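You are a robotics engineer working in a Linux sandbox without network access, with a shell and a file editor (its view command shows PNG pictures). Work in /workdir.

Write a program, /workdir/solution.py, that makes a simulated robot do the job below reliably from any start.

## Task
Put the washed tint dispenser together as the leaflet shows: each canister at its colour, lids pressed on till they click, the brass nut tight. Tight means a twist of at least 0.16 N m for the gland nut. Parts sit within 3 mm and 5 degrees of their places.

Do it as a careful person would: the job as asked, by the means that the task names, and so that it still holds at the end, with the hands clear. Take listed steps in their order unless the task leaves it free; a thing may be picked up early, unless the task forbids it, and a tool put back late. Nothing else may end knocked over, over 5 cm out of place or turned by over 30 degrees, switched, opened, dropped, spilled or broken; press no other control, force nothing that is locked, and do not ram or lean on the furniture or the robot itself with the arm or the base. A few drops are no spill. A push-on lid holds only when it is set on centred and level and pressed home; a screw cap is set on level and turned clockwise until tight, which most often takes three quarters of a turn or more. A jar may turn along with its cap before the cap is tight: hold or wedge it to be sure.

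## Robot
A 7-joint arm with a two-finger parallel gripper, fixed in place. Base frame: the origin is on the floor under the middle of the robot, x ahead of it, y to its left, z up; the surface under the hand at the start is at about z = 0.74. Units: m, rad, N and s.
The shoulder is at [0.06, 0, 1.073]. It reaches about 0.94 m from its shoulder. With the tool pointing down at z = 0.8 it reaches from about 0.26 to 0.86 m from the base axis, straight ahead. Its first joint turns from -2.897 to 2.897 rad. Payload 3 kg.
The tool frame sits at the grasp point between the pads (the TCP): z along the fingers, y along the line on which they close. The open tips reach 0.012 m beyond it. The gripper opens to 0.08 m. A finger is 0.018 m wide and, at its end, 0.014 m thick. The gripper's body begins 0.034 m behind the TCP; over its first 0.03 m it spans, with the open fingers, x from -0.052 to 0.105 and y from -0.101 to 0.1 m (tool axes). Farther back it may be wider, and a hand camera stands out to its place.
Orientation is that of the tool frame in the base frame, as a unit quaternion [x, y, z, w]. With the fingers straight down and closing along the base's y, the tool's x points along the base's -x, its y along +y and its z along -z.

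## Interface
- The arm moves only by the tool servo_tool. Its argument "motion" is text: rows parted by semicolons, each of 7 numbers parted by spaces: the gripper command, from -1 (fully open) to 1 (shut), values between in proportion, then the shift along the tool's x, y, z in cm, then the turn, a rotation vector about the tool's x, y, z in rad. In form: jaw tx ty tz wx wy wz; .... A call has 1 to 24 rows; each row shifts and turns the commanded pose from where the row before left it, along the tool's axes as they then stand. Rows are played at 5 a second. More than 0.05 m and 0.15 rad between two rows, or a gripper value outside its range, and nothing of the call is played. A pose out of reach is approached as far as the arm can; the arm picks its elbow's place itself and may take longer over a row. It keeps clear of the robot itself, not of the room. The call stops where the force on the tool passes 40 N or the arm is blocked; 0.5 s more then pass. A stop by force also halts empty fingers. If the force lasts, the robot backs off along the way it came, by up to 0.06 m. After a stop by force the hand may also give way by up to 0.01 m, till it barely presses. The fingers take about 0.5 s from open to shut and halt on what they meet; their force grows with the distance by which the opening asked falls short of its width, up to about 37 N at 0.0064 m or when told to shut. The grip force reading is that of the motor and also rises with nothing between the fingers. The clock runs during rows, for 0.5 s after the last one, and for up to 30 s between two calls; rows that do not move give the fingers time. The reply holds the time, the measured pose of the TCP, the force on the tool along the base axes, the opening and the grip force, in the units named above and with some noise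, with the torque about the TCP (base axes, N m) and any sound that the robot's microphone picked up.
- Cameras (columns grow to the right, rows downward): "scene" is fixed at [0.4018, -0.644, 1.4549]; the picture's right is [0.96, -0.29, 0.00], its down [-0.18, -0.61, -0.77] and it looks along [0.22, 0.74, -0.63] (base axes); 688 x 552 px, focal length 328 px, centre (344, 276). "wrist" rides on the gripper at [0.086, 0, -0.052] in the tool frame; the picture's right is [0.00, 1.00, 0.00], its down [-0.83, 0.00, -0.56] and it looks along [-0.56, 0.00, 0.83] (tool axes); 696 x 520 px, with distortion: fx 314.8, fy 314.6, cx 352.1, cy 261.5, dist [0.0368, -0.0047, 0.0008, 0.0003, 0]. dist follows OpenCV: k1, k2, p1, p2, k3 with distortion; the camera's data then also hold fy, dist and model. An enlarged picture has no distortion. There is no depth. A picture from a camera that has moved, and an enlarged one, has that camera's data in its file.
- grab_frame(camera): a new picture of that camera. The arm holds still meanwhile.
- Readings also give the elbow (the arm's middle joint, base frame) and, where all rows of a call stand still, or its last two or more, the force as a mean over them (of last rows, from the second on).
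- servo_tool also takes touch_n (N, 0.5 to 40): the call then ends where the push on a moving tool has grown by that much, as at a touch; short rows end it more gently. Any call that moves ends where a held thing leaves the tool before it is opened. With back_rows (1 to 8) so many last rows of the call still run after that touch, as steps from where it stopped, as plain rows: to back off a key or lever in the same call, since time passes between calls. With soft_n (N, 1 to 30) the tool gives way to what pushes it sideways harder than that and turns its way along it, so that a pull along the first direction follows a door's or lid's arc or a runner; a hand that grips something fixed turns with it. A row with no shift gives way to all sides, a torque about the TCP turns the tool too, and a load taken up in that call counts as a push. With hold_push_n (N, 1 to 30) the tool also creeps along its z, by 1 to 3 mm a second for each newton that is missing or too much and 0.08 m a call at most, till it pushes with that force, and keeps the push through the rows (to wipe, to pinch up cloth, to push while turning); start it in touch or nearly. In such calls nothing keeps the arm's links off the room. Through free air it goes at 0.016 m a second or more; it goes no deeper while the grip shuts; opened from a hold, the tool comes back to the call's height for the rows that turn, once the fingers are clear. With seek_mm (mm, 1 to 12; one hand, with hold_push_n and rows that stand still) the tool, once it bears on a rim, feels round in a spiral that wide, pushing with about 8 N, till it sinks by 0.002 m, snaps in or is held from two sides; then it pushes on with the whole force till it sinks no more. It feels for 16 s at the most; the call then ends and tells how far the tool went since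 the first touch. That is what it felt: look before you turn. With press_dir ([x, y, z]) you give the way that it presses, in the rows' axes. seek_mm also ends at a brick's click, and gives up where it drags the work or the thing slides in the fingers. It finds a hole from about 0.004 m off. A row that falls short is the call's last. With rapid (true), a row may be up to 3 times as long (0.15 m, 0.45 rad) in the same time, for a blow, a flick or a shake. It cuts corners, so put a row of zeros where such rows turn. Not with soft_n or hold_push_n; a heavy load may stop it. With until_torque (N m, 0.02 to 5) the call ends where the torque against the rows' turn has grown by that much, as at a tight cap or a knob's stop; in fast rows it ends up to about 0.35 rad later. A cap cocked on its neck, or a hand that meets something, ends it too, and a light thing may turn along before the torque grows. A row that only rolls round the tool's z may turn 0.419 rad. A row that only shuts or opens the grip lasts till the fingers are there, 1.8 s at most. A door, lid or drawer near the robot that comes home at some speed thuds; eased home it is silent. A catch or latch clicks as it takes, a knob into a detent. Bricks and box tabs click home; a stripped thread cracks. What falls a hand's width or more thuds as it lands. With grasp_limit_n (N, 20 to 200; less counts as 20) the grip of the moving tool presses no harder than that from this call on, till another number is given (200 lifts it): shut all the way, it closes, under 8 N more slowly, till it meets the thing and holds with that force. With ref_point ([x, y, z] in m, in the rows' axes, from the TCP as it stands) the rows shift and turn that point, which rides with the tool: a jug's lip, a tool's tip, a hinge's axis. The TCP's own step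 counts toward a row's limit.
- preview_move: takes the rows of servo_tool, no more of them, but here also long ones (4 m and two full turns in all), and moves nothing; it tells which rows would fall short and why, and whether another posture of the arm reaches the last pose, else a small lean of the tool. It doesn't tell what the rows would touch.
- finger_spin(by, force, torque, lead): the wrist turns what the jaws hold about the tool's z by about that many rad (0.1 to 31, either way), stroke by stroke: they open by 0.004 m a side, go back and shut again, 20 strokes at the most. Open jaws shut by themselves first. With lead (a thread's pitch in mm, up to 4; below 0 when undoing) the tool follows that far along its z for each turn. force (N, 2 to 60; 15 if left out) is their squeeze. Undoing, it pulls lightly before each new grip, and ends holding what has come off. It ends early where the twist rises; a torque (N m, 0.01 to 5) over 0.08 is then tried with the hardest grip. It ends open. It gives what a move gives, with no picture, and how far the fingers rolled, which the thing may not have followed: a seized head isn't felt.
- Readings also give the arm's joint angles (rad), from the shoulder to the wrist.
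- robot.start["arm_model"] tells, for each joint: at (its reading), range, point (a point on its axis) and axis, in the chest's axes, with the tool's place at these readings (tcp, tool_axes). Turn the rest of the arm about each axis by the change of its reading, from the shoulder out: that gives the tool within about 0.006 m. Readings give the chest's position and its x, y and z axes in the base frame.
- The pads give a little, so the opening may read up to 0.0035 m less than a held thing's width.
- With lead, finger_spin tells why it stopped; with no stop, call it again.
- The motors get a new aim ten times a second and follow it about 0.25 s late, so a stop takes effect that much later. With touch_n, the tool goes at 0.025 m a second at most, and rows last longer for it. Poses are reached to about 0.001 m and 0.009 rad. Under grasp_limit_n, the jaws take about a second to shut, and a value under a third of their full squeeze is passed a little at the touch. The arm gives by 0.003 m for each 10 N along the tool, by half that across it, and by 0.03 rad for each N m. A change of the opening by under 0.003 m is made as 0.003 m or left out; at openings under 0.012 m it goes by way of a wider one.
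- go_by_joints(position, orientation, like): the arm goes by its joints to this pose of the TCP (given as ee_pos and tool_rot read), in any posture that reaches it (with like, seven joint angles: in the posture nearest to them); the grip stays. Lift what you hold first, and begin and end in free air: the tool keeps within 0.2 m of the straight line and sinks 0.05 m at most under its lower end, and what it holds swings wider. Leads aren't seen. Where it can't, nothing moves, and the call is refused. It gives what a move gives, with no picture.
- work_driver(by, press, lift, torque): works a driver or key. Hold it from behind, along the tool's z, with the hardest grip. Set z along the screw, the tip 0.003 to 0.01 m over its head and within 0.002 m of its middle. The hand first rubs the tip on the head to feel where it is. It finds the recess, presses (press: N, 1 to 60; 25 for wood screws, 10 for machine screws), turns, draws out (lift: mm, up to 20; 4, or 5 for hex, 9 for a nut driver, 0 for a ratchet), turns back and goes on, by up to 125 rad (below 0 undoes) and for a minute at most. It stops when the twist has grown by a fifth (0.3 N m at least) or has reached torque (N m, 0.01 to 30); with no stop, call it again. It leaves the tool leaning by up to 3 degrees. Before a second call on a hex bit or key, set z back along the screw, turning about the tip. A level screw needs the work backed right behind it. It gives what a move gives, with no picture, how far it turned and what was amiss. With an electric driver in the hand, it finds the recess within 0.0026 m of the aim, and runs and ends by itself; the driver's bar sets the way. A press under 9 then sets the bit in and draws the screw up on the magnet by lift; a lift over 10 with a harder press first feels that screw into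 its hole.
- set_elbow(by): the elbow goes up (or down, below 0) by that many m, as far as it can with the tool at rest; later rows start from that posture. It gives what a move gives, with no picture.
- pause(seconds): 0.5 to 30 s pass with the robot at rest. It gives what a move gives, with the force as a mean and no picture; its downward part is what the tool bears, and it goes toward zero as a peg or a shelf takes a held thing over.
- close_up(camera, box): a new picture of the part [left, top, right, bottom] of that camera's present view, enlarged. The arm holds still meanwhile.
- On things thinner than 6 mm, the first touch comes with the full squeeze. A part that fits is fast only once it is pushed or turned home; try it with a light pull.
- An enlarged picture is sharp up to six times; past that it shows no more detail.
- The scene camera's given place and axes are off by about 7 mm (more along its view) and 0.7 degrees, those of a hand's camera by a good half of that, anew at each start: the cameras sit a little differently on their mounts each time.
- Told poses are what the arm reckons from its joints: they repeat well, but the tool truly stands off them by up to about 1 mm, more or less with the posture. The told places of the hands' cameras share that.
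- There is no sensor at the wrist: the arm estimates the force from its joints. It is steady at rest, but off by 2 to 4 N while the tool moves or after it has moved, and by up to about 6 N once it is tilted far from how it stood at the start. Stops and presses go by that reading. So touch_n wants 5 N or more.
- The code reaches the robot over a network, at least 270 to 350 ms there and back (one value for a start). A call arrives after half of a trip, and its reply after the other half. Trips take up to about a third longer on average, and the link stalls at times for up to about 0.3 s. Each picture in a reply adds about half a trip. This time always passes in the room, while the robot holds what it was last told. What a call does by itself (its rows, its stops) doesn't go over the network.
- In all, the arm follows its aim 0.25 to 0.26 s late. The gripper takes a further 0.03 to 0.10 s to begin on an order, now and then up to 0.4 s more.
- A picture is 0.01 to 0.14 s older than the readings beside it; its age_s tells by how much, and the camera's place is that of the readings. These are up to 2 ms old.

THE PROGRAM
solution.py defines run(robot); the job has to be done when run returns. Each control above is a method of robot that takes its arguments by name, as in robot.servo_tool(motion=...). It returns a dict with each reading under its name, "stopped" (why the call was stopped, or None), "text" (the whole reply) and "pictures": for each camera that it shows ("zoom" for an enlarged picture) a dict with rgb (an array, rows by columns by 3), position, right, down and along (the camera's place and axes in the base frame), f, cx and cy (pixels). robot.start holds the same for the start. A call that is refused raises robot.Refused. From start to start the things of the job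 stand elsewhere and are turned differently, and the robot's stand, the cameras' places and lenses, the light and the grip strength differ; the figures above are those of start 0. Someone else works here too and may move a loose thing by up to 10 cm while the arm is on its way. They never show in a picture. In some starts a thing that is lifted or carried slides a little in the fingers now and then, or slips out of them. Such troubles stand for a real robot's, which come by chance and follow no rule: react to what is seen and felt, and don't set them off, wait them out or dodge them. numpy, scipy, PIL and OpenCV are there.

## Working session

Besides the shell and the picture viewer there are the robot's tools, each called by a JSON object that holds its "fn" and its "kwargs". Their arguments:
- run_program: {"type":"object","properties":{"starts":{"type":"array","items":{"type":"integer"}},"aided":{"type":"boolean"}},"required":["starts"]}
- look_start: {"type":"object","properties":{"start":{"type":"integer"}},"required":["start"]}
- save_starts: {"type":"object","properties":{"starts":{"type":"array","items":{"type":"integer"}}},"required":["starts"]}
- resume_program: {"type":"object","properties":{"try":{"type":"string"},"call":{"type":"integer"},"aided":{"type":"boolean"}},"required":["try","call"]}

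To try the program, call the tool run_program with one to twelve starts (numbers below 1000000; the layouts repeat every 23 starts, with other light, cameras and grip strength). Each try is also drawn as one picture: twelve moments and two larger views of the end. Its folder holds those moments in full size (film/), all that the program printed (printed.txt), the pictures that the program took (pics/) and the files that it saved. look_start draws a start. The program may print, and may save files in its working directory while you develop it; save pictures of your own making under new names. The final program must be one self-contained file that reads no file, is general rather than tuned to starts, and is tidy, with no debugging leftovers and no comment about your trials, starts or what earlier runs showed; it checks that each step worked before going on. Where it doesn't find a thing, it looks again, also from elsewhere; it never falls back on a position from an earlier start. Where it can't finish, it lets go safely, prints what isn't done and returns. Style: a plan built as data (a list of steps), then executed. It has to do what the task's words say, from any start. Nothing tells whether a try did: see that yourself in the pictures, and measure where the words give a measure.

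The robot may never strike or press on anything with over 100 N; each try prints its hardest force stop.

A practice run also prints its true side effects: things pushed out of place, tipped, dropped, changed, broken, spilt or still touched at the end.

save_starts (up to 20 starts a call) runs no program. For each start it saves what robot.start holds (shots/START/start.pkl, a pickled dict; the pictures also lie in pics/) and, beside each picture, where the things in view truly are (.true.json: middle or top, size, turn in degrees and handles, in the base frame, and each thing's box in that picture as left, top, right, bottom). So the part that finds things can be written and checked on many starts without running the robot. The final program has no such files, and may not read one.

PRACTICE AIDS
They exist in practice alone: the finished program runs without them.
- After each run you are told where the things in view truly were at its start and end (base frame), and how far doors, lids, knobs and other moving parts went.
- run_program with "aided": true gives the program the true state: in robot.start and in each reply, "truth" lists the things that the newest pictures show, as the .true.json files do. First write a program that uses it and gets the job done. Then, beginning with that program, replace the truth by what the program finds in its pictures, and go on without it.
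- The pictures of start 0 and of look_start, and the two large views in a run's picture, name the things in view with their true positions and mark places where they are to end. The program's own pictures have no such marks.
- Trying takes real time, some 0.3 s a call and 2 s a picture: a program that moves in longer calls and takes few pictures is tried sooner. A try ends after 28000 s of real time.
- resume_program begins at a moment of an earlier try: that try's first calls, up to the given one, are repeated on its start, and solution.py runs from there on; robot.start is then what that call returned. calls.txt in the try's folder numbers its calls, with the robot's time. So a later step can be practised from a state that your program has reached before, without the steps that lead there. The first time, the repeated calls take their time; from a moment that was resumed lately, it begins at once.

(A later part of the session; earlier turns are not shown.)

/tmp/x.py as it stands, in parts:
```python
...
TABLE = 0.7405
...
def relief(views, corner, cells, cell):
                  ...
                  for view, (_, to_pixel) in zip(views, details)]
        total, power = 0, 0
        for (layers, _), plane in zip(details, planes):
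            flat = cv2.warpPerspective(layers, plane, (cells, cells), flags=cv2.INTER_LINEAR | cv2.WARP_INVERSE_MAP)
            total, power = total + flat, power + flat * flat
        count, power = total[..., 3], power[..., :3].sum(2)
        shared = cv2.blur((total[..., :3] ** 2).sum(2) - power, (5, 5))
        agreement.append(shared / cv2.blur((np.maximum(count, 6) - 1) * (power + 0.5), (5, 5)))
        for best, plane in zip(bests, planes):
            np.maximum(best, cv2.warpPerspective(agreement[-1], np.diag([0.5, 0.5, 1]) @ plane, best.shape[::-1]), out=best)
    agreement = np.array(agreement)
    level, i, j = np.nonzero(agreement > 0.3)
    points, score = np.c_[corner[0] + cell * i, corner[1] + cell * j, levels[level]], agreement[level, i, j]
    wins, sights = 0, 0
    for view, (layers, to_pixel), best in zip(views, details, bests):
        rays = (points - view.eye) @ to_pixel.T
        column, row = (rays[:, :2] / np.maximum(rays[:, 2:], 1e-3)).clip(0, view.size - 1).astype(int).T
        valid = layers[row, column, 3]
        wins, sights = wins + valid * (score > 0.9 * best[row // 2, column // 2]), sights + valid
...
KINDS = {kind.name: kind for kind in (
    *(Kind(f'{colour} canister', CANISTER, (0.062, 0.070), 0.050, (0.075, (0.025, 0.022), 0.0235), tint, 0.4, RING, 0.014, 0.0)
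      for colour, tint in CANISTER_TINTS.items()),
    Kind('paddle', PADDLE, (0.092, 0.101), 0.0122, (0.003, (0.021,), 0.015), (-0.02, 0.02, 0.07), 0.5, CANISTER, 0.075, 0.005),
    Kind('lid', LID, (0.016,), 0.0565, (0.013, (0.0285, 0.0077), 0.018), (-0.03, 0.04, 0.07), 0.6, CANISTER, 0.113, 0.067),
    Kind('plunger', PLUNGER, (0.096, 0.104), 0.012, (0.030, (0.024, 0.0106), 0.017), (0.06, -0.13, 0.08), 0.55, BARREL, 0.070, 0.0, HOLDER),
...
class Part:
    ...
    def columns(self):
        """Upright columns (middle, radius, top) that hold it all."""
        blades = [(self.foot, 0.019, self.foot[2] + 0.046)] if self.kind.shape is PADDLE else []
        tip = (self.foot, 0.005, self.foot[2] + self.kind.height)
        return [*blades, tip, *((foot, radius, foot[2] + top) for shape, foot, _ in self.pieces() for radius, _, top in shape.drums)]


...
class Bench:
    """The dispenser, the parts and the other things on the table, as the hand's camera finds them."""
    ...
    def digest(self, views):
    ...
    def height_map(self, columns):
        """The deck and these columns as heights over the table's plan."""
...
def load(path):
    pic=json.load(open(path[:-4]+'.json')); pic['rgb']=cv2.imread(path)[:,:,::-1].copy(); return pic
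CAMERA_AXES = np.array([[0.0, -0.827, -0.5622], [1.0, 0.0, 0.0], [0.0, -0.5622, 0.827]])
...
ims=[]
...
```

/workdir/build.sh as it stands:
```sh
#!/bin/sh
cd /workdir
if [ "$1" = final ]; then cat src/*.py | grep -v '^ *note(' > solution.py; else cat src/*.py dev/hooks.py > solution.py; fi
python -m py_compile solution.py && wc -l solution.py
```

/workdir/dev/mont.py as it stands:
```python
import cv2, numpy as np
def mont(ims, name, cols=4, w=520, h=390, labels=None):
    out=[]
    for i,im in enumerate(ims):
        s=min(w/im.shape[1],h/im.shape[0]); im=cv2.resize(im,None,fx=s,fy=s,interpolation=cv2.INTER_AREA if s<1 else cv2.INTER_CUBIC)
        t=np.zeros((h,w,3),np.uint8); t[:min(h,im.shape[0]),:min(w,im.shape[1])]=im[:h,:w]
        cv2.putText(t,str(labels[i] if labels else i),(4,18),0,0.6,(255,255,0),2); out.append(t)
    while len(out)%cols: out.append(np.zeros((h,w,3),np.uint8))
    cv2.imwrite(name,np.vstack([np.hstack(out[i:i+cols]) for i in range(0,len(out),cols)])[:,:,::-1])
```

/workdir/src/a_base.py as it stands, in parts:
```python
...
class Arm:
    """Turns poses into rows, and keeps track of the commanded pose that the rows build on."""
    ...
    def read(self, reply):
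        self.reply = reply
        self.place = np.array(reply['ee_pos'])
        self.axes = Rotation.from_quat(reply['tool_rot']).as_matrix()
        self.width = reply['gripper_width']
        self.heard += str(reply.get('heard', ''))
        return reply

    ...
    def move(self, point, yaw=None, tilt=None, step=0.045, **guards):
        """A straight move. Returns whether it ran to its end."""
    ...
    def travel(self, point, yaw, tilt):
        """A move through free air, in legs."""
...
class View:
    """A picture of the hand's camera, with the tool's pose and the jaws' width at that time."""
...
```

{"fn": "run_program", "kwargs": {"starts": [1]}}

```text
start 1: the program ran to its end; ended at 6 s after 3 calls; force stops 0; side effects: none; picture: runs/023_start1/film.png
truly, at the start (base frame, m): red tint canister middle [0.551, 0.039, 0.777], turned -52.0 degrees; stirring paddle middle [0.588, -0.335, 0.794], turned -113.0 degrees; yellow tint canister middle [0.728, 0.082, 0.777], turned -104.0 degrees; stirring paddle middle [0.527, -0.257, 0.794], turned 62.0 degrees; blue tint canister middle [0.555, -0.062, 0.777], turned 73.0 degrees; stirring paddle middle [0.67, -0.43, 0.794], turned -175.0 degrees; pump plunger middle [0.757, -0.325, 0.801], turned -68.0 degrees; canister lid middle [0.48, 0.145, 0.746], turned -160.0 degrees; canister lid middle [0.45, -0.027, 0.746], turned 160.0 degrees; canister lid middle [0.442, -0.195, 0.746], turned -152.0 degrees; gland nut middle [0.601, -0.149, 0.747], turned 105.0 degrees
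truly, at the end (base frame, m): red tint canister middle [0.551, 0.039, 0.777], turned -52.0 degrees; stirring paddle middle [0.588, -0.335, 0.794], turned -113.0 degrees; yellow tint canister middle [0.728, 0.082, 0.777], turned -104.0 degrees; stirring paddle middle [0.527, -0.257, 0.794], turned 62.0 degrees; blue tint canister middle [0.555, -0.062, 0.777], turned 73.0 degrees; stirring paddle middle [0.67, -0.43, 0.794], turned -175.0 degrees; pump plunger middle [0.757, -0.325, 0.801], turned -68.0 degrees; canister lid middle [0.48, 0.145, 0.746], turned -160.0 degrees; canister lid middle [0.45, -0.027, 0.746], turned 160.0 degrees; canister lid middle [0.442, -0.195, 0.746], turned -152.0 degrees; gland nut middle [0.601, -0.149, 0.747], turned 105.0 degrees; leaflet middle [0.925, -0.112, 0.873], turned -92.0 degrees; plunger holder middle [0.757, -0.325, 0.755], turned -68.0 degrees; long post middle [0.66, 0.255, 0.811], turned -90.0 degrees
Traceback (most recent call last):
  File "solution.py", line 1018, in run
    try: _run(Spy(robot))
         ~~~~^^^^^^^^^^^^
  File "solution.py", line 965, in run
    job.bench.survey()
    ~~~~~~~~~~~~~~~~^^
  File "solution.py", line 640, in survey
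    views = [self.find_dispenser()]
             ~~~~~~~~~~~~~~~~~~~^^
  File "solution.py", line 632, in find_dispenser
    view = self.look_at(centre, 0, -0.1, 1.06)
  File "solution.py", line 626, in look_at
    return self.look()
           ~~~~~~~~~^^
  File "solution.py", line 616, in look
    return View(self.arm.read(self.arm.robot.grab_frame(camera='wrist')), self.mount)
                ~~~~~~~~~~~~~^^^^^^^^^^^^^^^^^^^^^^^^^^^^^^^^^^^^^^^^^^^
  File "solution.py", line 89, in read
    self.place = np.array(reply['ee_pos'])
                          ~~~~~^^^^^^^^^^
KeyError: 'ee_pos'
```

```bash
cd /workdir; python - <<'E'
s=open('src/e_bench.py').read()
s=s.replace("View(self.arm.read(self.arm.robot.grab_frame(camera='wrist')), self.mount)","View({**self.arm.reply, **self.arm.robot.grab_frame(camera='wrist')}, self.mount)")
open('src/e_bench.py','w').write(s)
E
./build.sh
```

```text
1022 solution.py
```

{"fn": "run_program", "kwargs": {"starts": [1]}}

```text
start 1: the program ran to its end; ended at 554 s after 334 calls; force stops 0; side effects: none; picture: runs/024_start1/film.png
truly, at the start (base frame, m): red tint canister middle [0.551, 0.039, 0.777], turned -52.0 degrees; stirring paddle middle [0.588, -0.335, 0.794], turned -113.0 degrees; yellow tint canister middle [0.728, 0.082, 0.777], turned -104.0 degrees; stirring paddle middle [0.527, -0.257, 0.794], turned 62.0 degrees; blue tint canister middle [0.555, -0.062, 0.777], turned 73.0 degrees; stirring paddle middle [0.67, -0.43, 0.794], turned -175.0 degrees; pump plunger middle [0.757, -0.325, 0.801], turned -68.0 degrees; canister lid middle [0.48, 0.145, 0.746], turned -160.0 degrees; canister lid middle [0.45, -0.027, 0.746], turned 160.0 degrees; canister lid middle [0.442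, -0.195, 0.746], turned -152.0 degrees; gland nut middle [0.601, -0.149, 0.747], turned 105.0 degrees
truly, at the end (base frame, m): red tint canister middle [0.716, -0.038, 0.822], turned -67.0 degrees; stirring paddle middle [0.717, -0.039, 0.844], turned -84.0 degrees; yellow tint canister middle [0.715, -0.114, 0.822], turned -98.0 degrees; stirring paddle middle [0.715, -0.115, 0.844], turned 79.0 degrees; blue tint canister middle [0.715, -0.189, 0.822], turned 131.0 degrees; stirring paddle middle [0.715, -0.189, 0.844], turned 145.0 degrees; pump plunger middle [0.757, -0.325, 0.801], turned -68.0 degrees; canister lid middle [0.478, 0.146, 0.746], turned -158.0 degrees; canister lid middle [0.715, -0.114, 0.858], turned 161.0 degrees; canister lid middle [0.716, -0.038, 0.858], turned 180.0 degrees; gland nut middle [0.601, -0.149, 0.747], turned 105.0 degrees; short post middle [0.54, 0.255, 0.783], turned -90.0 degrees; short post middle [0.6, 0.255, 0.783], turned -90.0 degrees; long post middle [0.66, 0.255, 0.811], turned -90.0 degrees; post holder middle [0.63, 0.255, 0.75], turned -90.0 degrees; short shelf middle [0.605, 0.343, 0.745], turned 0.0 degrees
red canister at red: it is no longer where it was
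lid at blue: it would not come up
```

```bash
cd /workdir; ls runs/024_start1; cat runs/024_start1/log.txt | cut -c1-200
```

```text
calls.txt
film
film.png
log.pkl
log.txt
pics
printed.txt
solution.py
51 ===== red canister red
56 grip [551.5 38.8 740.5] cost 0.01 h0.062 o0.064 t0.0 turn 0.8 0.5
59 locate 0.8514947 [-0.1 0.5 0.0]
61 locate 0.1274673 [0.8 0.4 0.0]
63 ===== red canister red
67 grip [602.6 36.0 740.5] cost 0.01 h0.062 o0.064 t0.0 turn 0.7 0.5
70 locate 0.89090633 [-0.3 0.2 0.0]
72 locate 0.9086733 [0.4 0.3 0.0]
76 gripped 0.0498 <0.2 0.3 -61.4 t0.000> <0.2 0.2 -61.1 t-0.002> 0.9011707 <0.2 0.2 -61.1 t-0.005> 0.9443934
78 watch 0.0498 <0.1 0.2 -61.2 t-0.002> 0.8732531 <0.3 0.2 -61.3 t-0.003> 0.8771819
81 watch 0.0498 <0.2 0.2 -61.0 t-0.003> 0.9268898 <0.2 0.2 -60.9 t-0.005> 0.94642127
81 target 0.98058254 [0.4 0.3 0.2]
83 watch 0.0498 <-0.2 0.4 -61.0 t-0.003> 0.9001046 <-0.1 0.4 -61.0 t-0.004> 0.9140863
83 target 0.96266204 [-0.0 0.0 0.1]
85 miss [0.4 0.4 -16.7]
87 miss [0.5 0.5 -16.3]
89 miss [-0.1 0.2 -16.9]
90 lower True 0.0003 [0.1 -0.1 -0.3] [-0.4, -1.0, 0.9]
94 check 0.82414794 [-0.3 -0.3 0.2]
95 ===== yellow canister yellow
97 grip [728.9 81.4 740.5] cost 0.01 h0.062 o0.064 t0.0 turn 0.5 0.9
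100 locate 0.9469697 [-0.1 0.4 0.0]
102 locate 0.8243523 [0.2 0.4 0.0]
106 gripped 0.0498 <0.1 -0.1 -62.1 t-0.002> <-0.0 0.3 -61.6 t-0.004> 0.860429 <-0.4 0.3 -61.4 t-0.004> 0.87742573
108 watch 0.0498 <0.5 -0.2 -61.1 t-0.005> 0.80973077 <-0.2 -0.1 -60.8 t-0.005> 0.8337155
111 watch 0.0498 <-0.0 0.3 -61.0 t-0.006> 0.8424936 <-0.1 0.3 -61.0 t-0.006> 0.85060537
111 target 0.9467747 [0.2 0.2 0.2]
113 watch 0.0498 <-0.2 0.4 -61.2 t-0.005> 0.859426 <-0.1 0.4 -61.3 t-0.004> 0.8551333
113 target 0.95532733 [-0.0 0.1 0.1]
115 miss [0.4 0.0 -17.6]
117 miss [0.2 -0.0 -17.2]
118 lower True 0.0006 [0.4 0.4 -0.6] [-0.2, 1.6, 2.4]
122 check 0.8897481 [-0.3 -1.2 0.5]
123 ===== blue canister blue
125 grip [555.9 -61.9 740.5] cost 0.02 h0.062 o0.064 t0.0 turn -0.1 1.0
128 locate 0.9228422 [0.3 -0.2 0.0]
130 locate 0.93499243 [0.5 -0.1 0.0]
134 gripped 0.0498 <0.3 0.1 -61.8 t-0.002> <-0.4 -0.2 -61.6 t-0.004> 0.8788725 <-0.3 -0.2 -61.6 t-0.008> 0.91776997
136 watch 0.0498 <0.0 -0.1 -61.3 t-0.005> 0.90803254 <-0.2 -0.2 -61.2 t-0.005> 0.87054133
139 watch 0.0498 <-0.2 0.4 -61.5 t-0.004> 0.8424585 <-0.0 0.4 -61.7 t-0.003> 0.80892396
139 target 1.0 [0.4 0.2 0.2]
141 watch 0.0498 <0.3 0.6 -61.4 t-0.004> 0.8323769 <0.0 0.7 -61.3 t-0.001> 0.8407573
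141 target 0.983871 [-0.0 0.1 0.1]
143 miss [0.1 -0.1 -17.1]
144 lower True 0.0005 [-0.1 0.0 -0.5] [-1.1, 2.2, 2.0]
148 check 0.8526002 [-0.2 -0.9 0.3]
149 ===== paddle red
151 grip [588.2 -335.7 740.5] cost 0.01 h0.092 o0.026 t0.0 turn 0.5 0.5
154 locate 0.7928416 [-0.0 0.3 0.0]
156 locate 0.7302518 [0.2 -0.1 0.0]
160 gripped 0.0125 <-0.2 0.3 -92.3 t0.000> <0.2 0.1 -92.2 t0.000> 0.5636253 <-0.8 0.1 -91.6 t-0.004> 0.66663384
162 watch 0.0125 <0.3 0.6 -92.3 t0.000> 0.65519994 <0.1 0.6 -92.3 t-0.002> 0.64026797
165 watch 0.0125 <-0.1 0.3 -92.4 t-0.001> 0.63685924 <-0.2 0.3 -92.6 t-0.004> 0.64922017
165 target 0.79103625 [0.0 -0.1 0.1]
167 watch 0.0125 <0.1 0.4 -92.4 t-0.000> 0.610818 <0.1 0.4 -92.3 t0.000> 0.61409825
167 target 0.76171875 [-0.0 0.1 0.0]
169 miss [1.0 -0.1 -78.4]
171 miss [0.0 -0.2 -77.9]
173 lower True 0.0000 [-0.7 0.2 -5.0] [-1.9, 1.5, 3.3]
177 check 0.75106287 [-1.0 -1.2 1.5]
178 ===== paddle yellow
180 grip [527.4 -257.9 740.5] cost 0.01 h0.092 o0.026 t0.0 turn 0.5 0.5
183 locate 0.75258446 [0.0 0.4 0.0]
185 locate 0.73800915 [0.1 -0.1 0.0]
189 gripped 0.0122 <-0.3 0.0 -91.8 t0.002> <0.0 0.1 -91.7 t0.002> 0.58868337 <-0.9 0.1 -91.3 t-0.003> 0.66428643
191 watch 0.0122 <0.9 -0.2 -91.8 t0.002> 0.6572599 <0.4 -0.2 -91.7 t-0.002> 0.6725524
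194 watch 0.0122 <0.4 -0.0 -91.9 t0.001> 0.6098548 <0.6 -0.0 -91.9 t0.002> 0.59894663
194 target 0.79489636 [0.2 -0.6 0.1]
196 watch 0.0122 <0.6 0.1 -91.8 t0.002> 0.6268045 <0.6 0.1 -91.7 t0.002> 0.6295708
196 target 0.7599195 [0.0 0.0 -0.0]
198 miss [-0.3 -0.5 -78.3]
200 miss [-0.4 -0.7 -78.3]
202 miss [-1.1 -0.6 -78.1]
204 miss [0.4 -0.2 -78.5]
206 lower False 0.0000 [0.8 0.8 -5.0] [0.3, 1.4, -1.3]
210 check 0.7612975 [-1.4 -0.7 0.4]
211 ===== paddle blue
213 grip [670.7 -430.4 740.5] cost 0.04 h0.092 o0.026 t-0.2 turn 1.4 0.4
216 locate 0.82898617 [-0.2 0.7 0.0]
218 locate 0.785019 [0.1 -0.0 0.0]
222 gripped 0.0122 <-0.7 -0.0 -91.7 t-0.202> <-0.4 0.2 -91.6 t-0.201> 0.7368902 <-0.4 0.2 -91.4 t-0.200> 0.7252452
224 watch 0.0122 <0.1 0.0 -91.5 t-0.201> 0.620929 <-0.1 0.0 -91.0 t-0.200> 0.6645967
227 watch 0.0122 <-0.7 -0.1 -91.5 t-0.200> 0.64866775 <-0.5 -0.1 -91.6 t-0.198> 0.6459805
227 target 0.8277666 [0.4 -0.9 0.1]
229 watch 0.0122 <-0.5 -0.3 -91.4 t-0.200> 0.620522 <-0.8 -0.3 -90.9 t-0.200> 0.64906424
229 target 0.7921232 [0.0 0.0 0.0]
231 miss [-0.6 0.4 -77.8]
233 miss [-0.4 -0.2 -78.6]
235 miss [0.1 -0.1 -78.5]
237 lower True 0.0001 [-0.2 0.2 -5.1] [0.6, 0.6, -0.1]
241 check 0.8624358 [-1.8 0.2 2.2]
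242 ===== lid red
244 grip [442.7 -195.0 740.5] cost 0.02 h0.016 o0.071 t0.0 turn 1.7 0.8
249 locate 0.9285592 [-0.1 0.1 0.0]
252 locate 0.96657234 [0.3 0.6 0.0]
256 gripped 0.0558 <-0.2 0.1 -16.0 t-0.001> <-0.7 0.2 -15.9 t-0.001> 0.9680445 <-0.8 0.2 -15.7 t0.001> 0.96872544
258 watch 0.0558 <-1.1 -0.4 -16.0 t-0.001> 0.9638987 <-1.0 -0.4 -16.1 t-0.000> 0.96385366
261 watch 0.0558 <-0.8 0.1 -15.9 t-0.001> 0.9187599 <-0.8 0.1 -15.9 t-0.001> 0.91354346
261 target 0.772409 [0.4 0.0 0.3]
263 watch 0.0558 <-0.9 0.2 -15.9 t-0.001> 0.9403503 <-1.0 0.2 -15.9 t0.001> 0.9397334
263 target 0.78400904 [-0.1 0.0 0.0]
265 miss [0.4 -0.1 -115.2]
267 miss [0.7 -0.2 -115.8]
269 miss [0.5 -0.1 -115.9]
271 miss [0.5 0.2 -115.6]
273 lower True 0.0006 [0.0 0.2 -67.6] [-0.6, 2.1, 1.0]
278 HEARD snap
278 press 18 snap [0.6 -0.1 -0.5] [-5.3, 1.1, 16.6] None
281 check 0.8092297 [0.8 -0.2 -1.0]
282 ===== lid yellow
284 grip [449.9 -27.2 740.5] cost 0.34 h0.016 o0.065 t0.0 turn 0.9 1.0
287 locate 0.9255074 [-0.0 -0.1 0.0]
290 locate 0.95712644 [0.1 0.4 0.0]
294 gripped 0.0558 <-0.2 0.1 -15.8 t-0.006> <0.4 0.2 -15.8 t-0.006> 0.94807774 <0.3 0.2 -15.7 t-0.005> 0.9559796
296 watch 0.0558 <0.7 0.1 -15.6 t-0.007> 0.9095841 <0.7 0.1 -15.6 t-0.008> 0.9106167
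299 watch 0.0558 <0.2 0.4 -15.7 t-0.006> 0.9008392 <0.2 0.4 -15.6 t-0.003> 0.8976457
299 target 0.798658 [-0.5 -0.3 0.4]
301 watch 0.0558 <-0.3 0.8 -16.0 t-0.005> 0.9217573 <-0.0 0.7 -16.2 t-0.004> 0.92160577
301 target 0.8159068 [-0.1 -0.1 0.2]
303 miss [0.7 -0.9 -115.4]
305 miss [-0.3 -0.6 -116.4]
307 miss [-0.1 -0.4 -116.3]
309 miss [0.9 0.2 -116.3]
311 lower True -0.0000 [0.8 -0.2 -67.0] [0.7, 1.7, -0.1]
316 press 18  [1.3 -0.5 0.1] [-4.3, 0.9, 17.3] None
317 HEARD snap
317 press 26 snap [1.1 -0.6 -0.9] [-8.0, 2.3, 25.6] None
320 check 0.816162 [0.6 -0.0 -0.7]
321 ===== lid blue
323 grip [480.5 145.5 740.5] cost 0.55 h0.016 o0.071 t0.2 turn 0.3 1.2
326 locate 0.9452706 [-0.2 0.0 0.0]
329 locate 0.946767 [0.3 0.2 0.0]
333 gripped 0.0554 <0.8 -0.1 -15.0 t0.199> <0.0 0.3 -14.7 t0.198> 0.9801568 <-0.3 0.3 -14.5 t0.199> 0.9734137
```

View /workdir/runs/024_start1/film.png

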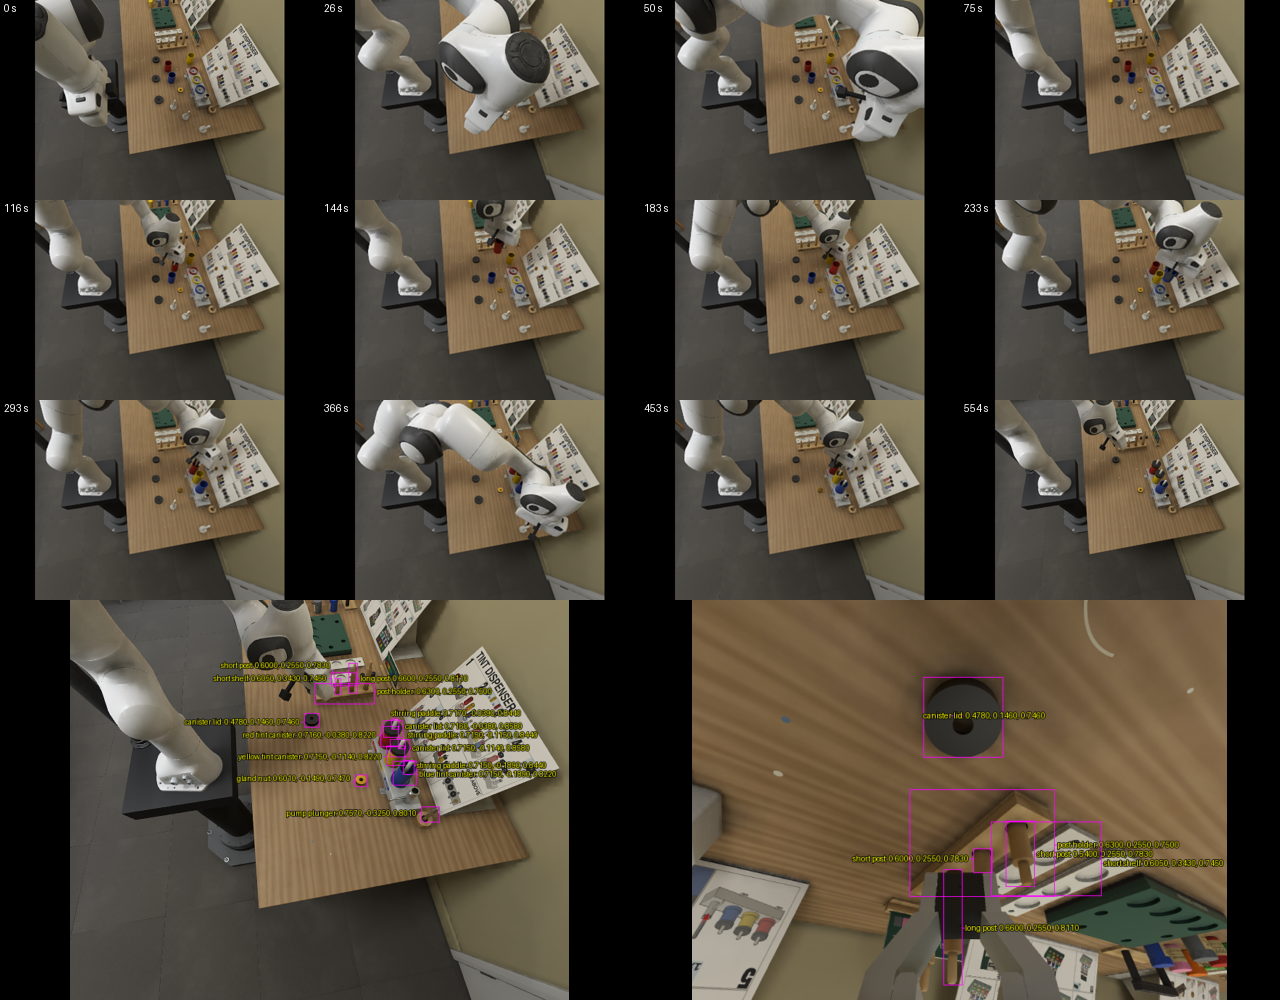

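```bash
cd /workdir; cat >> dev/off.py <<'E'
import pickle
class Try:
    def __init__(s,run):
        s.dir=glob.glob(f'/workdir/runs/{run}')[0]; d=pickle.load(open(s.dir+'/log.pkl','rb')); s.R=d['replies']; s.S=[(*e[:4],pickle.loads(e[4])) for e in d['state']]; s.b=d['bench']
        s.frames=[i for i,r in enumerate(s.R) if r[0]=='grab_frame']; s.files=dict(zip(s.frames,sorted(f for f in glob.glob(s.dir+'/pics/*_wrist.png') if '000_' not in f)))
    def reading(s,i):
        while 'ee_pos' not in s.R[i][2]: i-=1
        return s.R[i][2]
    def view(s,i):
        pic=load(s.files[i]); v=View({**s.reading(i),'pictures':{'wrist':pic}},s.b['mount']); v.rgb=pic['rgb']; return v
    def bench(s,call):
        B=Bench(None); B.__dict__.update(s.b); B.clutter=B.clutter.astype(np.float32)
        st=[e for e in s.S if e[0]<=call][-1][4]; B.parts=[Part(KINDS[n],f,seat) for n,f,seat in st['parts']]; return B,st
def note(*a): pass
E
cat > /tmp/t.py <<'E'
T=Try('024_start1'); print(T.R[-1]); print(len(T.frames),len(T.files),T.frames[:4],list(T.files.values())[:4])
D=[]
for i in T.frames:
    p=json.load(open(T.files[i][:-4]+'.json')); r=T.reading(i); A=Rotation.from_quat(r['tool_rot']).as_matrix()
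    C=Rotation.from_matrix(np.c_[p['right'],p['down'],p['along']]).as_matrix()
    D.append(np.r_[(np.array(p['position'])-r['ee_pos'])@A,Rotation.from_matrix(A.T@C@CAMERA_AXES.T).as_rotvec()]*1000)
D=np.array(D); print(D.mean(0),D.std(0)); print(D[20:40].round(1))
B,st=T.bench(322); H=np.maximum(B.height_map([*B.fixed,*(c for p in B.parts for c in p.columns())]),B.clutter)
im=cv2.applyColorMap(np.uint8(np.clip((H-0.74)/0.22*255,0,255)),cv2.COLORMAP_JET)*(H>0)[...,None]
cv2.imwrite('pics/c.png',cv2.resize(im[::-1,::-1],None,fx=1.6,fy=1.6,interpolation=0))
E
cat src/*.py dev/off.py /tmp/t.py > /tmp/x.py; python /tmp/x.py
```

```text
('servo_tool', {'motion': '1.00000 -0.48576 0.00471 -2.37406 0.00151 0.00183 -0.00230; 1.00000 -0.48143 0.00000 -2.37495 0.00000 0.00000 0.00000; 1.00000 -0.48143 0.00000 -2.37495 0.00000 0.00000 0.00000; 1.00000 -0.48143 0.00000 -2.37495 0.00000 0.00000 0.00000; 1.00000 -0.48143 0.00000 -2.37495 0.00000 0.00000 0.00000; 1.00000 -0.48143 0.00000 -2.37495 0.00000 0.00000 0.00000; 1.00000 -0.48143 0.00000 -2.37495 0.00000 0.00000 0.00000; 1.00000 -0.48143 0.00000 -2.37495 0.00000 0.00000 0.00000'}, {'stopped': 'stopped in row 6: the held thing left the tool; the commanded pose is now the measured one', 'time': 553.9, 'ee_pos': [0.4797, 0.1454, 0.885], 'tool_rot': [-0.292, 0.951, 0.029, 0.097], 'force': [0.4, 1.3, -1.1], 'ft_torque': [-0.07, 0.0, -0.27], 'gripper_width': 0.0, 'gripper_force': 27.6, 'joint angles': [0.372, 0.01, -0.021, 2.707, 0.208, 0.23, -0.44], 'elbow': [0.141, 0.0302, 1.388], "joints allow a turn about the tool's z of": [2.443, -3.142], 'chest position': [-0.0001, 0.0001, 1.0729], 'chest axes': [[1.0, 0.0, 0.0001], [0.0, 1.0, 0.0], [-0.0001, 0.0, 1.0]], 'stopped in row 6': 'the held thing left the tool; the commanded pose is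 now the measured one'})
94 94 [2, 4, 6, 8] ['/workdir/runs/024_start1/pics/004_wrist.png', '/workdir/runs/024_start1/pics/006_wrist.png', '/workdir/runs/024_start1/pics/009_wrist.png', '/workdir/runs/024_start1/pics/011_wrist.png']
[ 86.7101   0.2685 -52.1995   0.9668  -0.3252  -0.2062] [0.304  0.3413 0.2896 1.4943 1.1185 1.2275]
[[ 86.2  -0.2 -52.7   4.2   0.6  -1.1]
 [ 86.2  -0.3 -52.1  -1.7  -0.5  -0.3]
 [ 86.9   0.3 -52.    0.2  -1.    0.8]
 [ 86.7   0.7 -52.3   0.    0.1   0.7]
 [ 86.5   0.6 -52.1   2.8  -1.1   0.7]
 [ 86.4   0.5 -52.3  -0.9   0.4  -0.7]
 [ 86.3   0.1 -52.    0.7  -0.4  -0.8]
 [ 87.    0.5 -51.9   1.4  -1.   -0.1]
 [ 86.9   0.5 -52.1   0.8  -0.4  -0.3]
 [ 86.6   0.5 -52.3   0.4   0.5   0.2]
 [ 86.3   0.6 -52.1   2.3   0.8  -0.1]
 [ 86.7   0.2 -52.4  -0.4  -0.1  -0.2]
 [ 86.8   0.5 -52.3  -0.6   0.3  -0.4]
 [ 86.6   0.1 -52.3   1.8   1.3  -0.4]
 [ 86.8  -0.4 -52.1  -1.    0.6  -4. ]
 [ 86.4   0.6 -51.9   1.   -0.7  -0.4]
 [ 86.7   1.1 -52.3   1.4   0.   -2.7]
 [ 86.8   0.5 -52.   -0.4  -0.3   1.2]
 [ 86.6   0.4 -52.5   2.2  -1.6   1.3]
 [ 86.7   0.6 -52.5   1.4  -1.    0.8]]
```

View /workdir/pics/c.png

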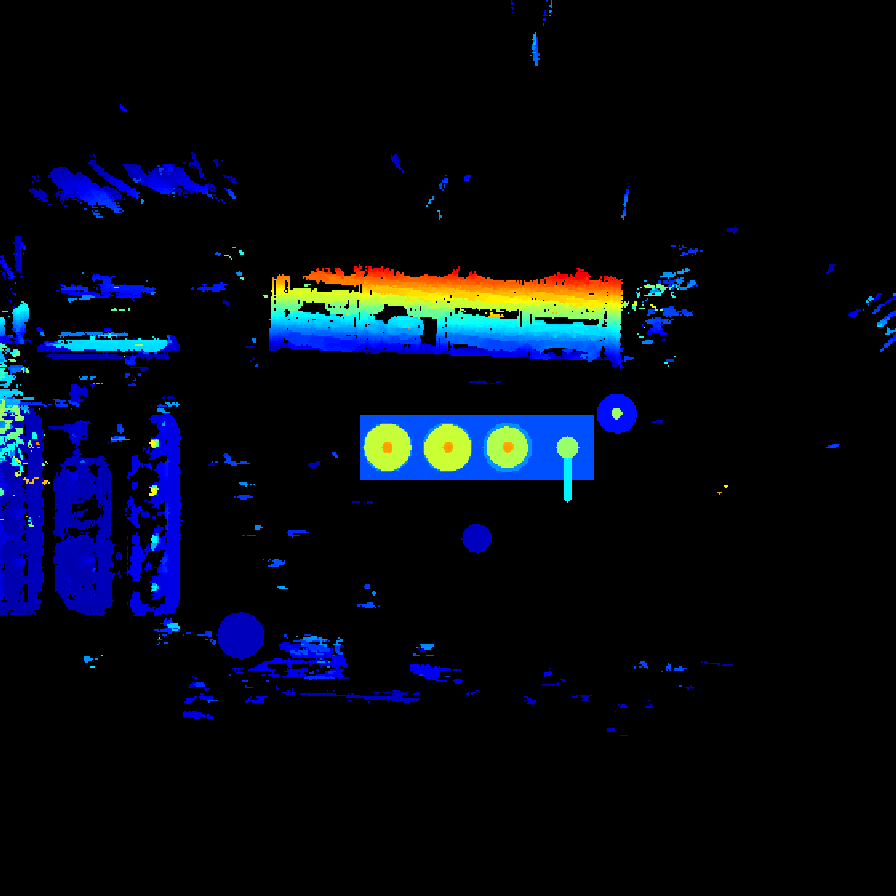

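```bash
cd /workdir; cat > dev/s6.py <<'E'

def run(robot):
    np.set_printoptions(precision=1,suppress=True,linewidth=200)
    arm=Arm(robot); p=np.array([0.65,-0.1,1.0]); arm.travel(p,0,0); out=open('log.txt','w')
    def cam():
        c=robot.grab_frame(camera='wrist')['pictures']['wrist']; return np.r_[np.array(c['position'])-p-[-0.086,0,0.052],np.array(c['along'])-[0.562,0,-0.827]]*1000
    for d in ([0,0,0.05],[0,0.05,0],[0.002,0.001,0.004]):
        arm.move(p+d); arm.move(p); print('move',(arm.place-p)*1000,file=out)
        for k in range(4): print('  cam',cam(),file=out)
        for k in range(4): arm.read(robot.pause(seconds=0.5)); print('  ee',(arm.place-p)*1000,arm.reply['tool_rot'],arm.reply['joint angles'],file=out)
    out.close()
E
cat src/a_base.py dev/s6.py > solution.py
```

```text
(no output)
```

{"fn": "resume_program", "kwargs": {"try": "024_start1", "call": 4}}

```text
start 1: the program ran to its end; ended at 42 s after 31 calls; force stops 0; side effects: none; picture: runs/025_start1/film.png
truly, at the start (base frame, m): red tint canister middle [0.551, 0.039, 0.777], turned -52.0 degrees; stirring paddle middle [0.588, -0.335, 0.794], turned -113.0 degrees; yellow tint canister middle [0.728, 0.082, 0.777], turned -104.0 degrees; stirring paddle middle [0.527, -0.257, 0.794], turned 62.0 degrees; blue tint canister middle [0.555, -0.062, 0.777], turned 73.0 degrees; stirring paddle middle [0.67, -0.43, 0.794], turned -175.0 degrees; pump plunger middle [0.757, -0.325, 0.801], turned -68.0 degrees; canister lid middle [0.48, 0.145, 0.746], turned -160.0 degrees; canister lid middle [0.45, -0.027, 0.746], turned 160.0 degrees; canister lid middle [0.442, -0.195, 0.746], turned -152.0 degrees; gland nut middle [0.601, -0.149,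 0.747], turned 105.0 degrees
truly, at the end (base frame, m): red tint canister middle [0.551, 0.039, 0.777], turned -52.0 degrees; stirring paddle middle [0.588, -0.335, 0.794], turned -113.0 degrees; yellow tint canister middle [0.728, 0.082, 0.777], turned -104.0 degrees; stirring paddle middle [0.527, -0.257, 0.794], turned 62.0 degrees; blue tint canister middle [0.555, -0.062, 0.777], turned 73.0 degrees; stirring paddle middle [0.67, -0.43, 0.794], turned -175.0 degrees; pump plunger middle [0.757, -0.325, 0.801], turned -68.0 degrees; canister lid middle [0.48, 0.145, 0.746], turned -160.0 degrees; canister lid middle [0.45, -0.027, 0.746], turned 160.0 degrees; canister lid middle [0.442, -0.195, 0.746], turned -152.0 degrees; gland nut middle [0.601, -0.149, 0.747], turned 105.0 degrees; leaflet middle [0.925, -0.112, 0.873], turned -92.0 degrees; plunger holder middle [0.757, -0.325, 0.755], turned -68.0 degrees; long post middle [0.66, 0.255, 0.811], turned -90.0 degrees; long post middle [0.72, 0.255, 0.811], turned -90.0 degrees; short post middle [0.6, 0.255, 0.783], turned -90.0 degrees
```

```bash
cd /workdir; cat runs/025*/log.txt; head -8 runs/024_start1/calls.txt | cut -c1-150
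```

```text
move [-0.4  0.2  0.1]
  cam [-1.3 -0.6 -0.3  3.   6.2  1.9]
  cam [-1.4 -0.6 -0.1  3.2  6.1  2. ]
  cam [-1.3 -0.6 -0.1  3.2  6.1  2. ]
  cam [-1.3 -0.6 -0.1  3.2  6.1  2. ]
  ee [-0.4  0.2 -0.1] [-0.002, 1.0, 0.002, 0.002] [-0.216, 0.22, 0.049, 1.972, -0.007, 0.946, -0.169]
  ee [-0.4  0.2 -0.1] [-0.002, 1.0, 0.002, 0.002] [-0.216, 0.22, 0.049, 1.972, -0.007, 0.946, -0.169]
  ee [-0.4  0.2 -0.1] [-0.002, 1.0, 0.002, 0.002] [-0.216, 0.22, 0.049, 1.972, -0.007, 0.946, -0.169]
  ee [-0.4  0.2 -0.1] [-0.002, 1.0, 0.002, 0.002] [-0.216, 0.22, 0.049, 1.972, -0.007, 0.946, -0.169]
move [-0.4  0.  -0.1]
  cam [-1.8 -0.2 -0.1  1.4  0.5  0.8]
  cam [-1.7  0.   0.   1.7  0.3  1. ]
  cam [-1.7  0.   0.   1.6  0.4  0.9]
  cam [-1.7  0.   0.   1.6  0.4  0.9]
  ee [-0.5  0.  -0.2] [-0.001, 1.0, 0.0, 0.001] [-0.211, 0.22, 0.045, 1.972, -0.012, 0.948, -0.162]
  ee [-0.5 -0.1 -0.2] [-0.001, 1.0, 0.0, 0.001] [-0.211, 0.22, 0.045, 1.972, -0.012, 0.948, -0.162]
  ee [-0.5 -0.1 -0.2] [-0.001, 1.0, 0.0, 0.001] [-0.211, 0.22, 0.045, 1.972, -0.012, 0.948, -0.162]
  ee [-0.5 -0.1 -0.2] [-0.001, 1.0, 0.0, 0.001] [-0.211, 0.22, 0.045, 1.972, -0.012, 0.948, -0.162]
move [-0.1 -0.1  0.2]
  cam [-1.4 -0.2  0.3  1.7  0.3  1. ]
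  cam [-1.4 -0.2  0.3  1.6  0.3  0.9]
  cam [-1.4 -0.2  0.2  1.6  0.3  0.9]
  cam [-1.4 -0.2  0.2  1.6  0.3  0.9]
  ee [-0.2 -0.1 -0.1] [-0.001, 1.0, 0.0, 0.001] [-0.209, 0.222, 0.044, 1.97, -0.012, 0.949, -0.162]
  ee [-0.2 -0.1  0. ] [-0.001, 1.0, 0.0, 0.001] [-0.209, 0.222, 0.044, 1.97, -0.012, 0.949, -0.162]
  ee [-0.2 -0.1 -0.1] [-0.001, 1.0, 0.0, 0.001] [-0.209, 0.222, 0.044, 1.97, -0.012, 0.949, -0.162]
  ee [-0.2 -0.1 -0.1] [-0.001, 1.0, 0.0, 0.001] [-0.209, 0.222, 0.044, 1.97, -0.012, 0.949, -0.162]
1 3.4 s servo_tool
2 5.4 s go_by_joints
3 5.8 s grab_frame
4 9.1 s servo_tool
5 9.6 s grab_frame
6 13.0 s servo_tool
7 13.4 s grab_frame
8 15.6 s servo_tool
```

```bash
cd /workdir; python - <<'E'
s=open('src/c_stereo.py').read()
s=s.replace('''        for best, plane in zip(bests, planes):
            np.maximum(best, cv2.warpPerspective(agreement[-1], np.diag([0.5, 0.5, 1]) @ plane, best.shape[::-1]), out=best)
''','''        favoured = agreement[-1] * (FAV if z == TABLE else 1)
        for best, plane in zip(bests, planes):
            np.maximum(best, cv2.warpPerspective(favoured, np.diag([0.5, 0.5, 1]) @ plane, best.shape[::-1]), out=best)
''')
open('src/c_stereo.py','w').write(s)
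E
cat > /tmp/t.py <<'E'
T=Try('024_start1'); ims=[]
for FAV in (1,1.4,2,3):
    V=[T.view(i) for i in T.frames[:22]]; B=Bench(None); B.origin,B.angle=T.b['origin'],T.b['angle']; B.digest(V)
    H=np.maximum(B.height_map([*B.fixed,*(c for p in B.parts for c in p.columns())]),B.clutter)
    im=cv2.applyColorMap(np.uint8(np.clip((H-0.74)/0.22*255,0,255)),cv2.COLORMAP_JET)*(H>0)[...,None]
    ims.append(im[::-1,::-1,::-1][100:-60])
mont(ims,'pics/c.png',2,728,520)
E
cat src/*.py dev/off.py /tmp/t.py > /tmp/x.py; python /tmp/x.py
```

```text
(no output)
```

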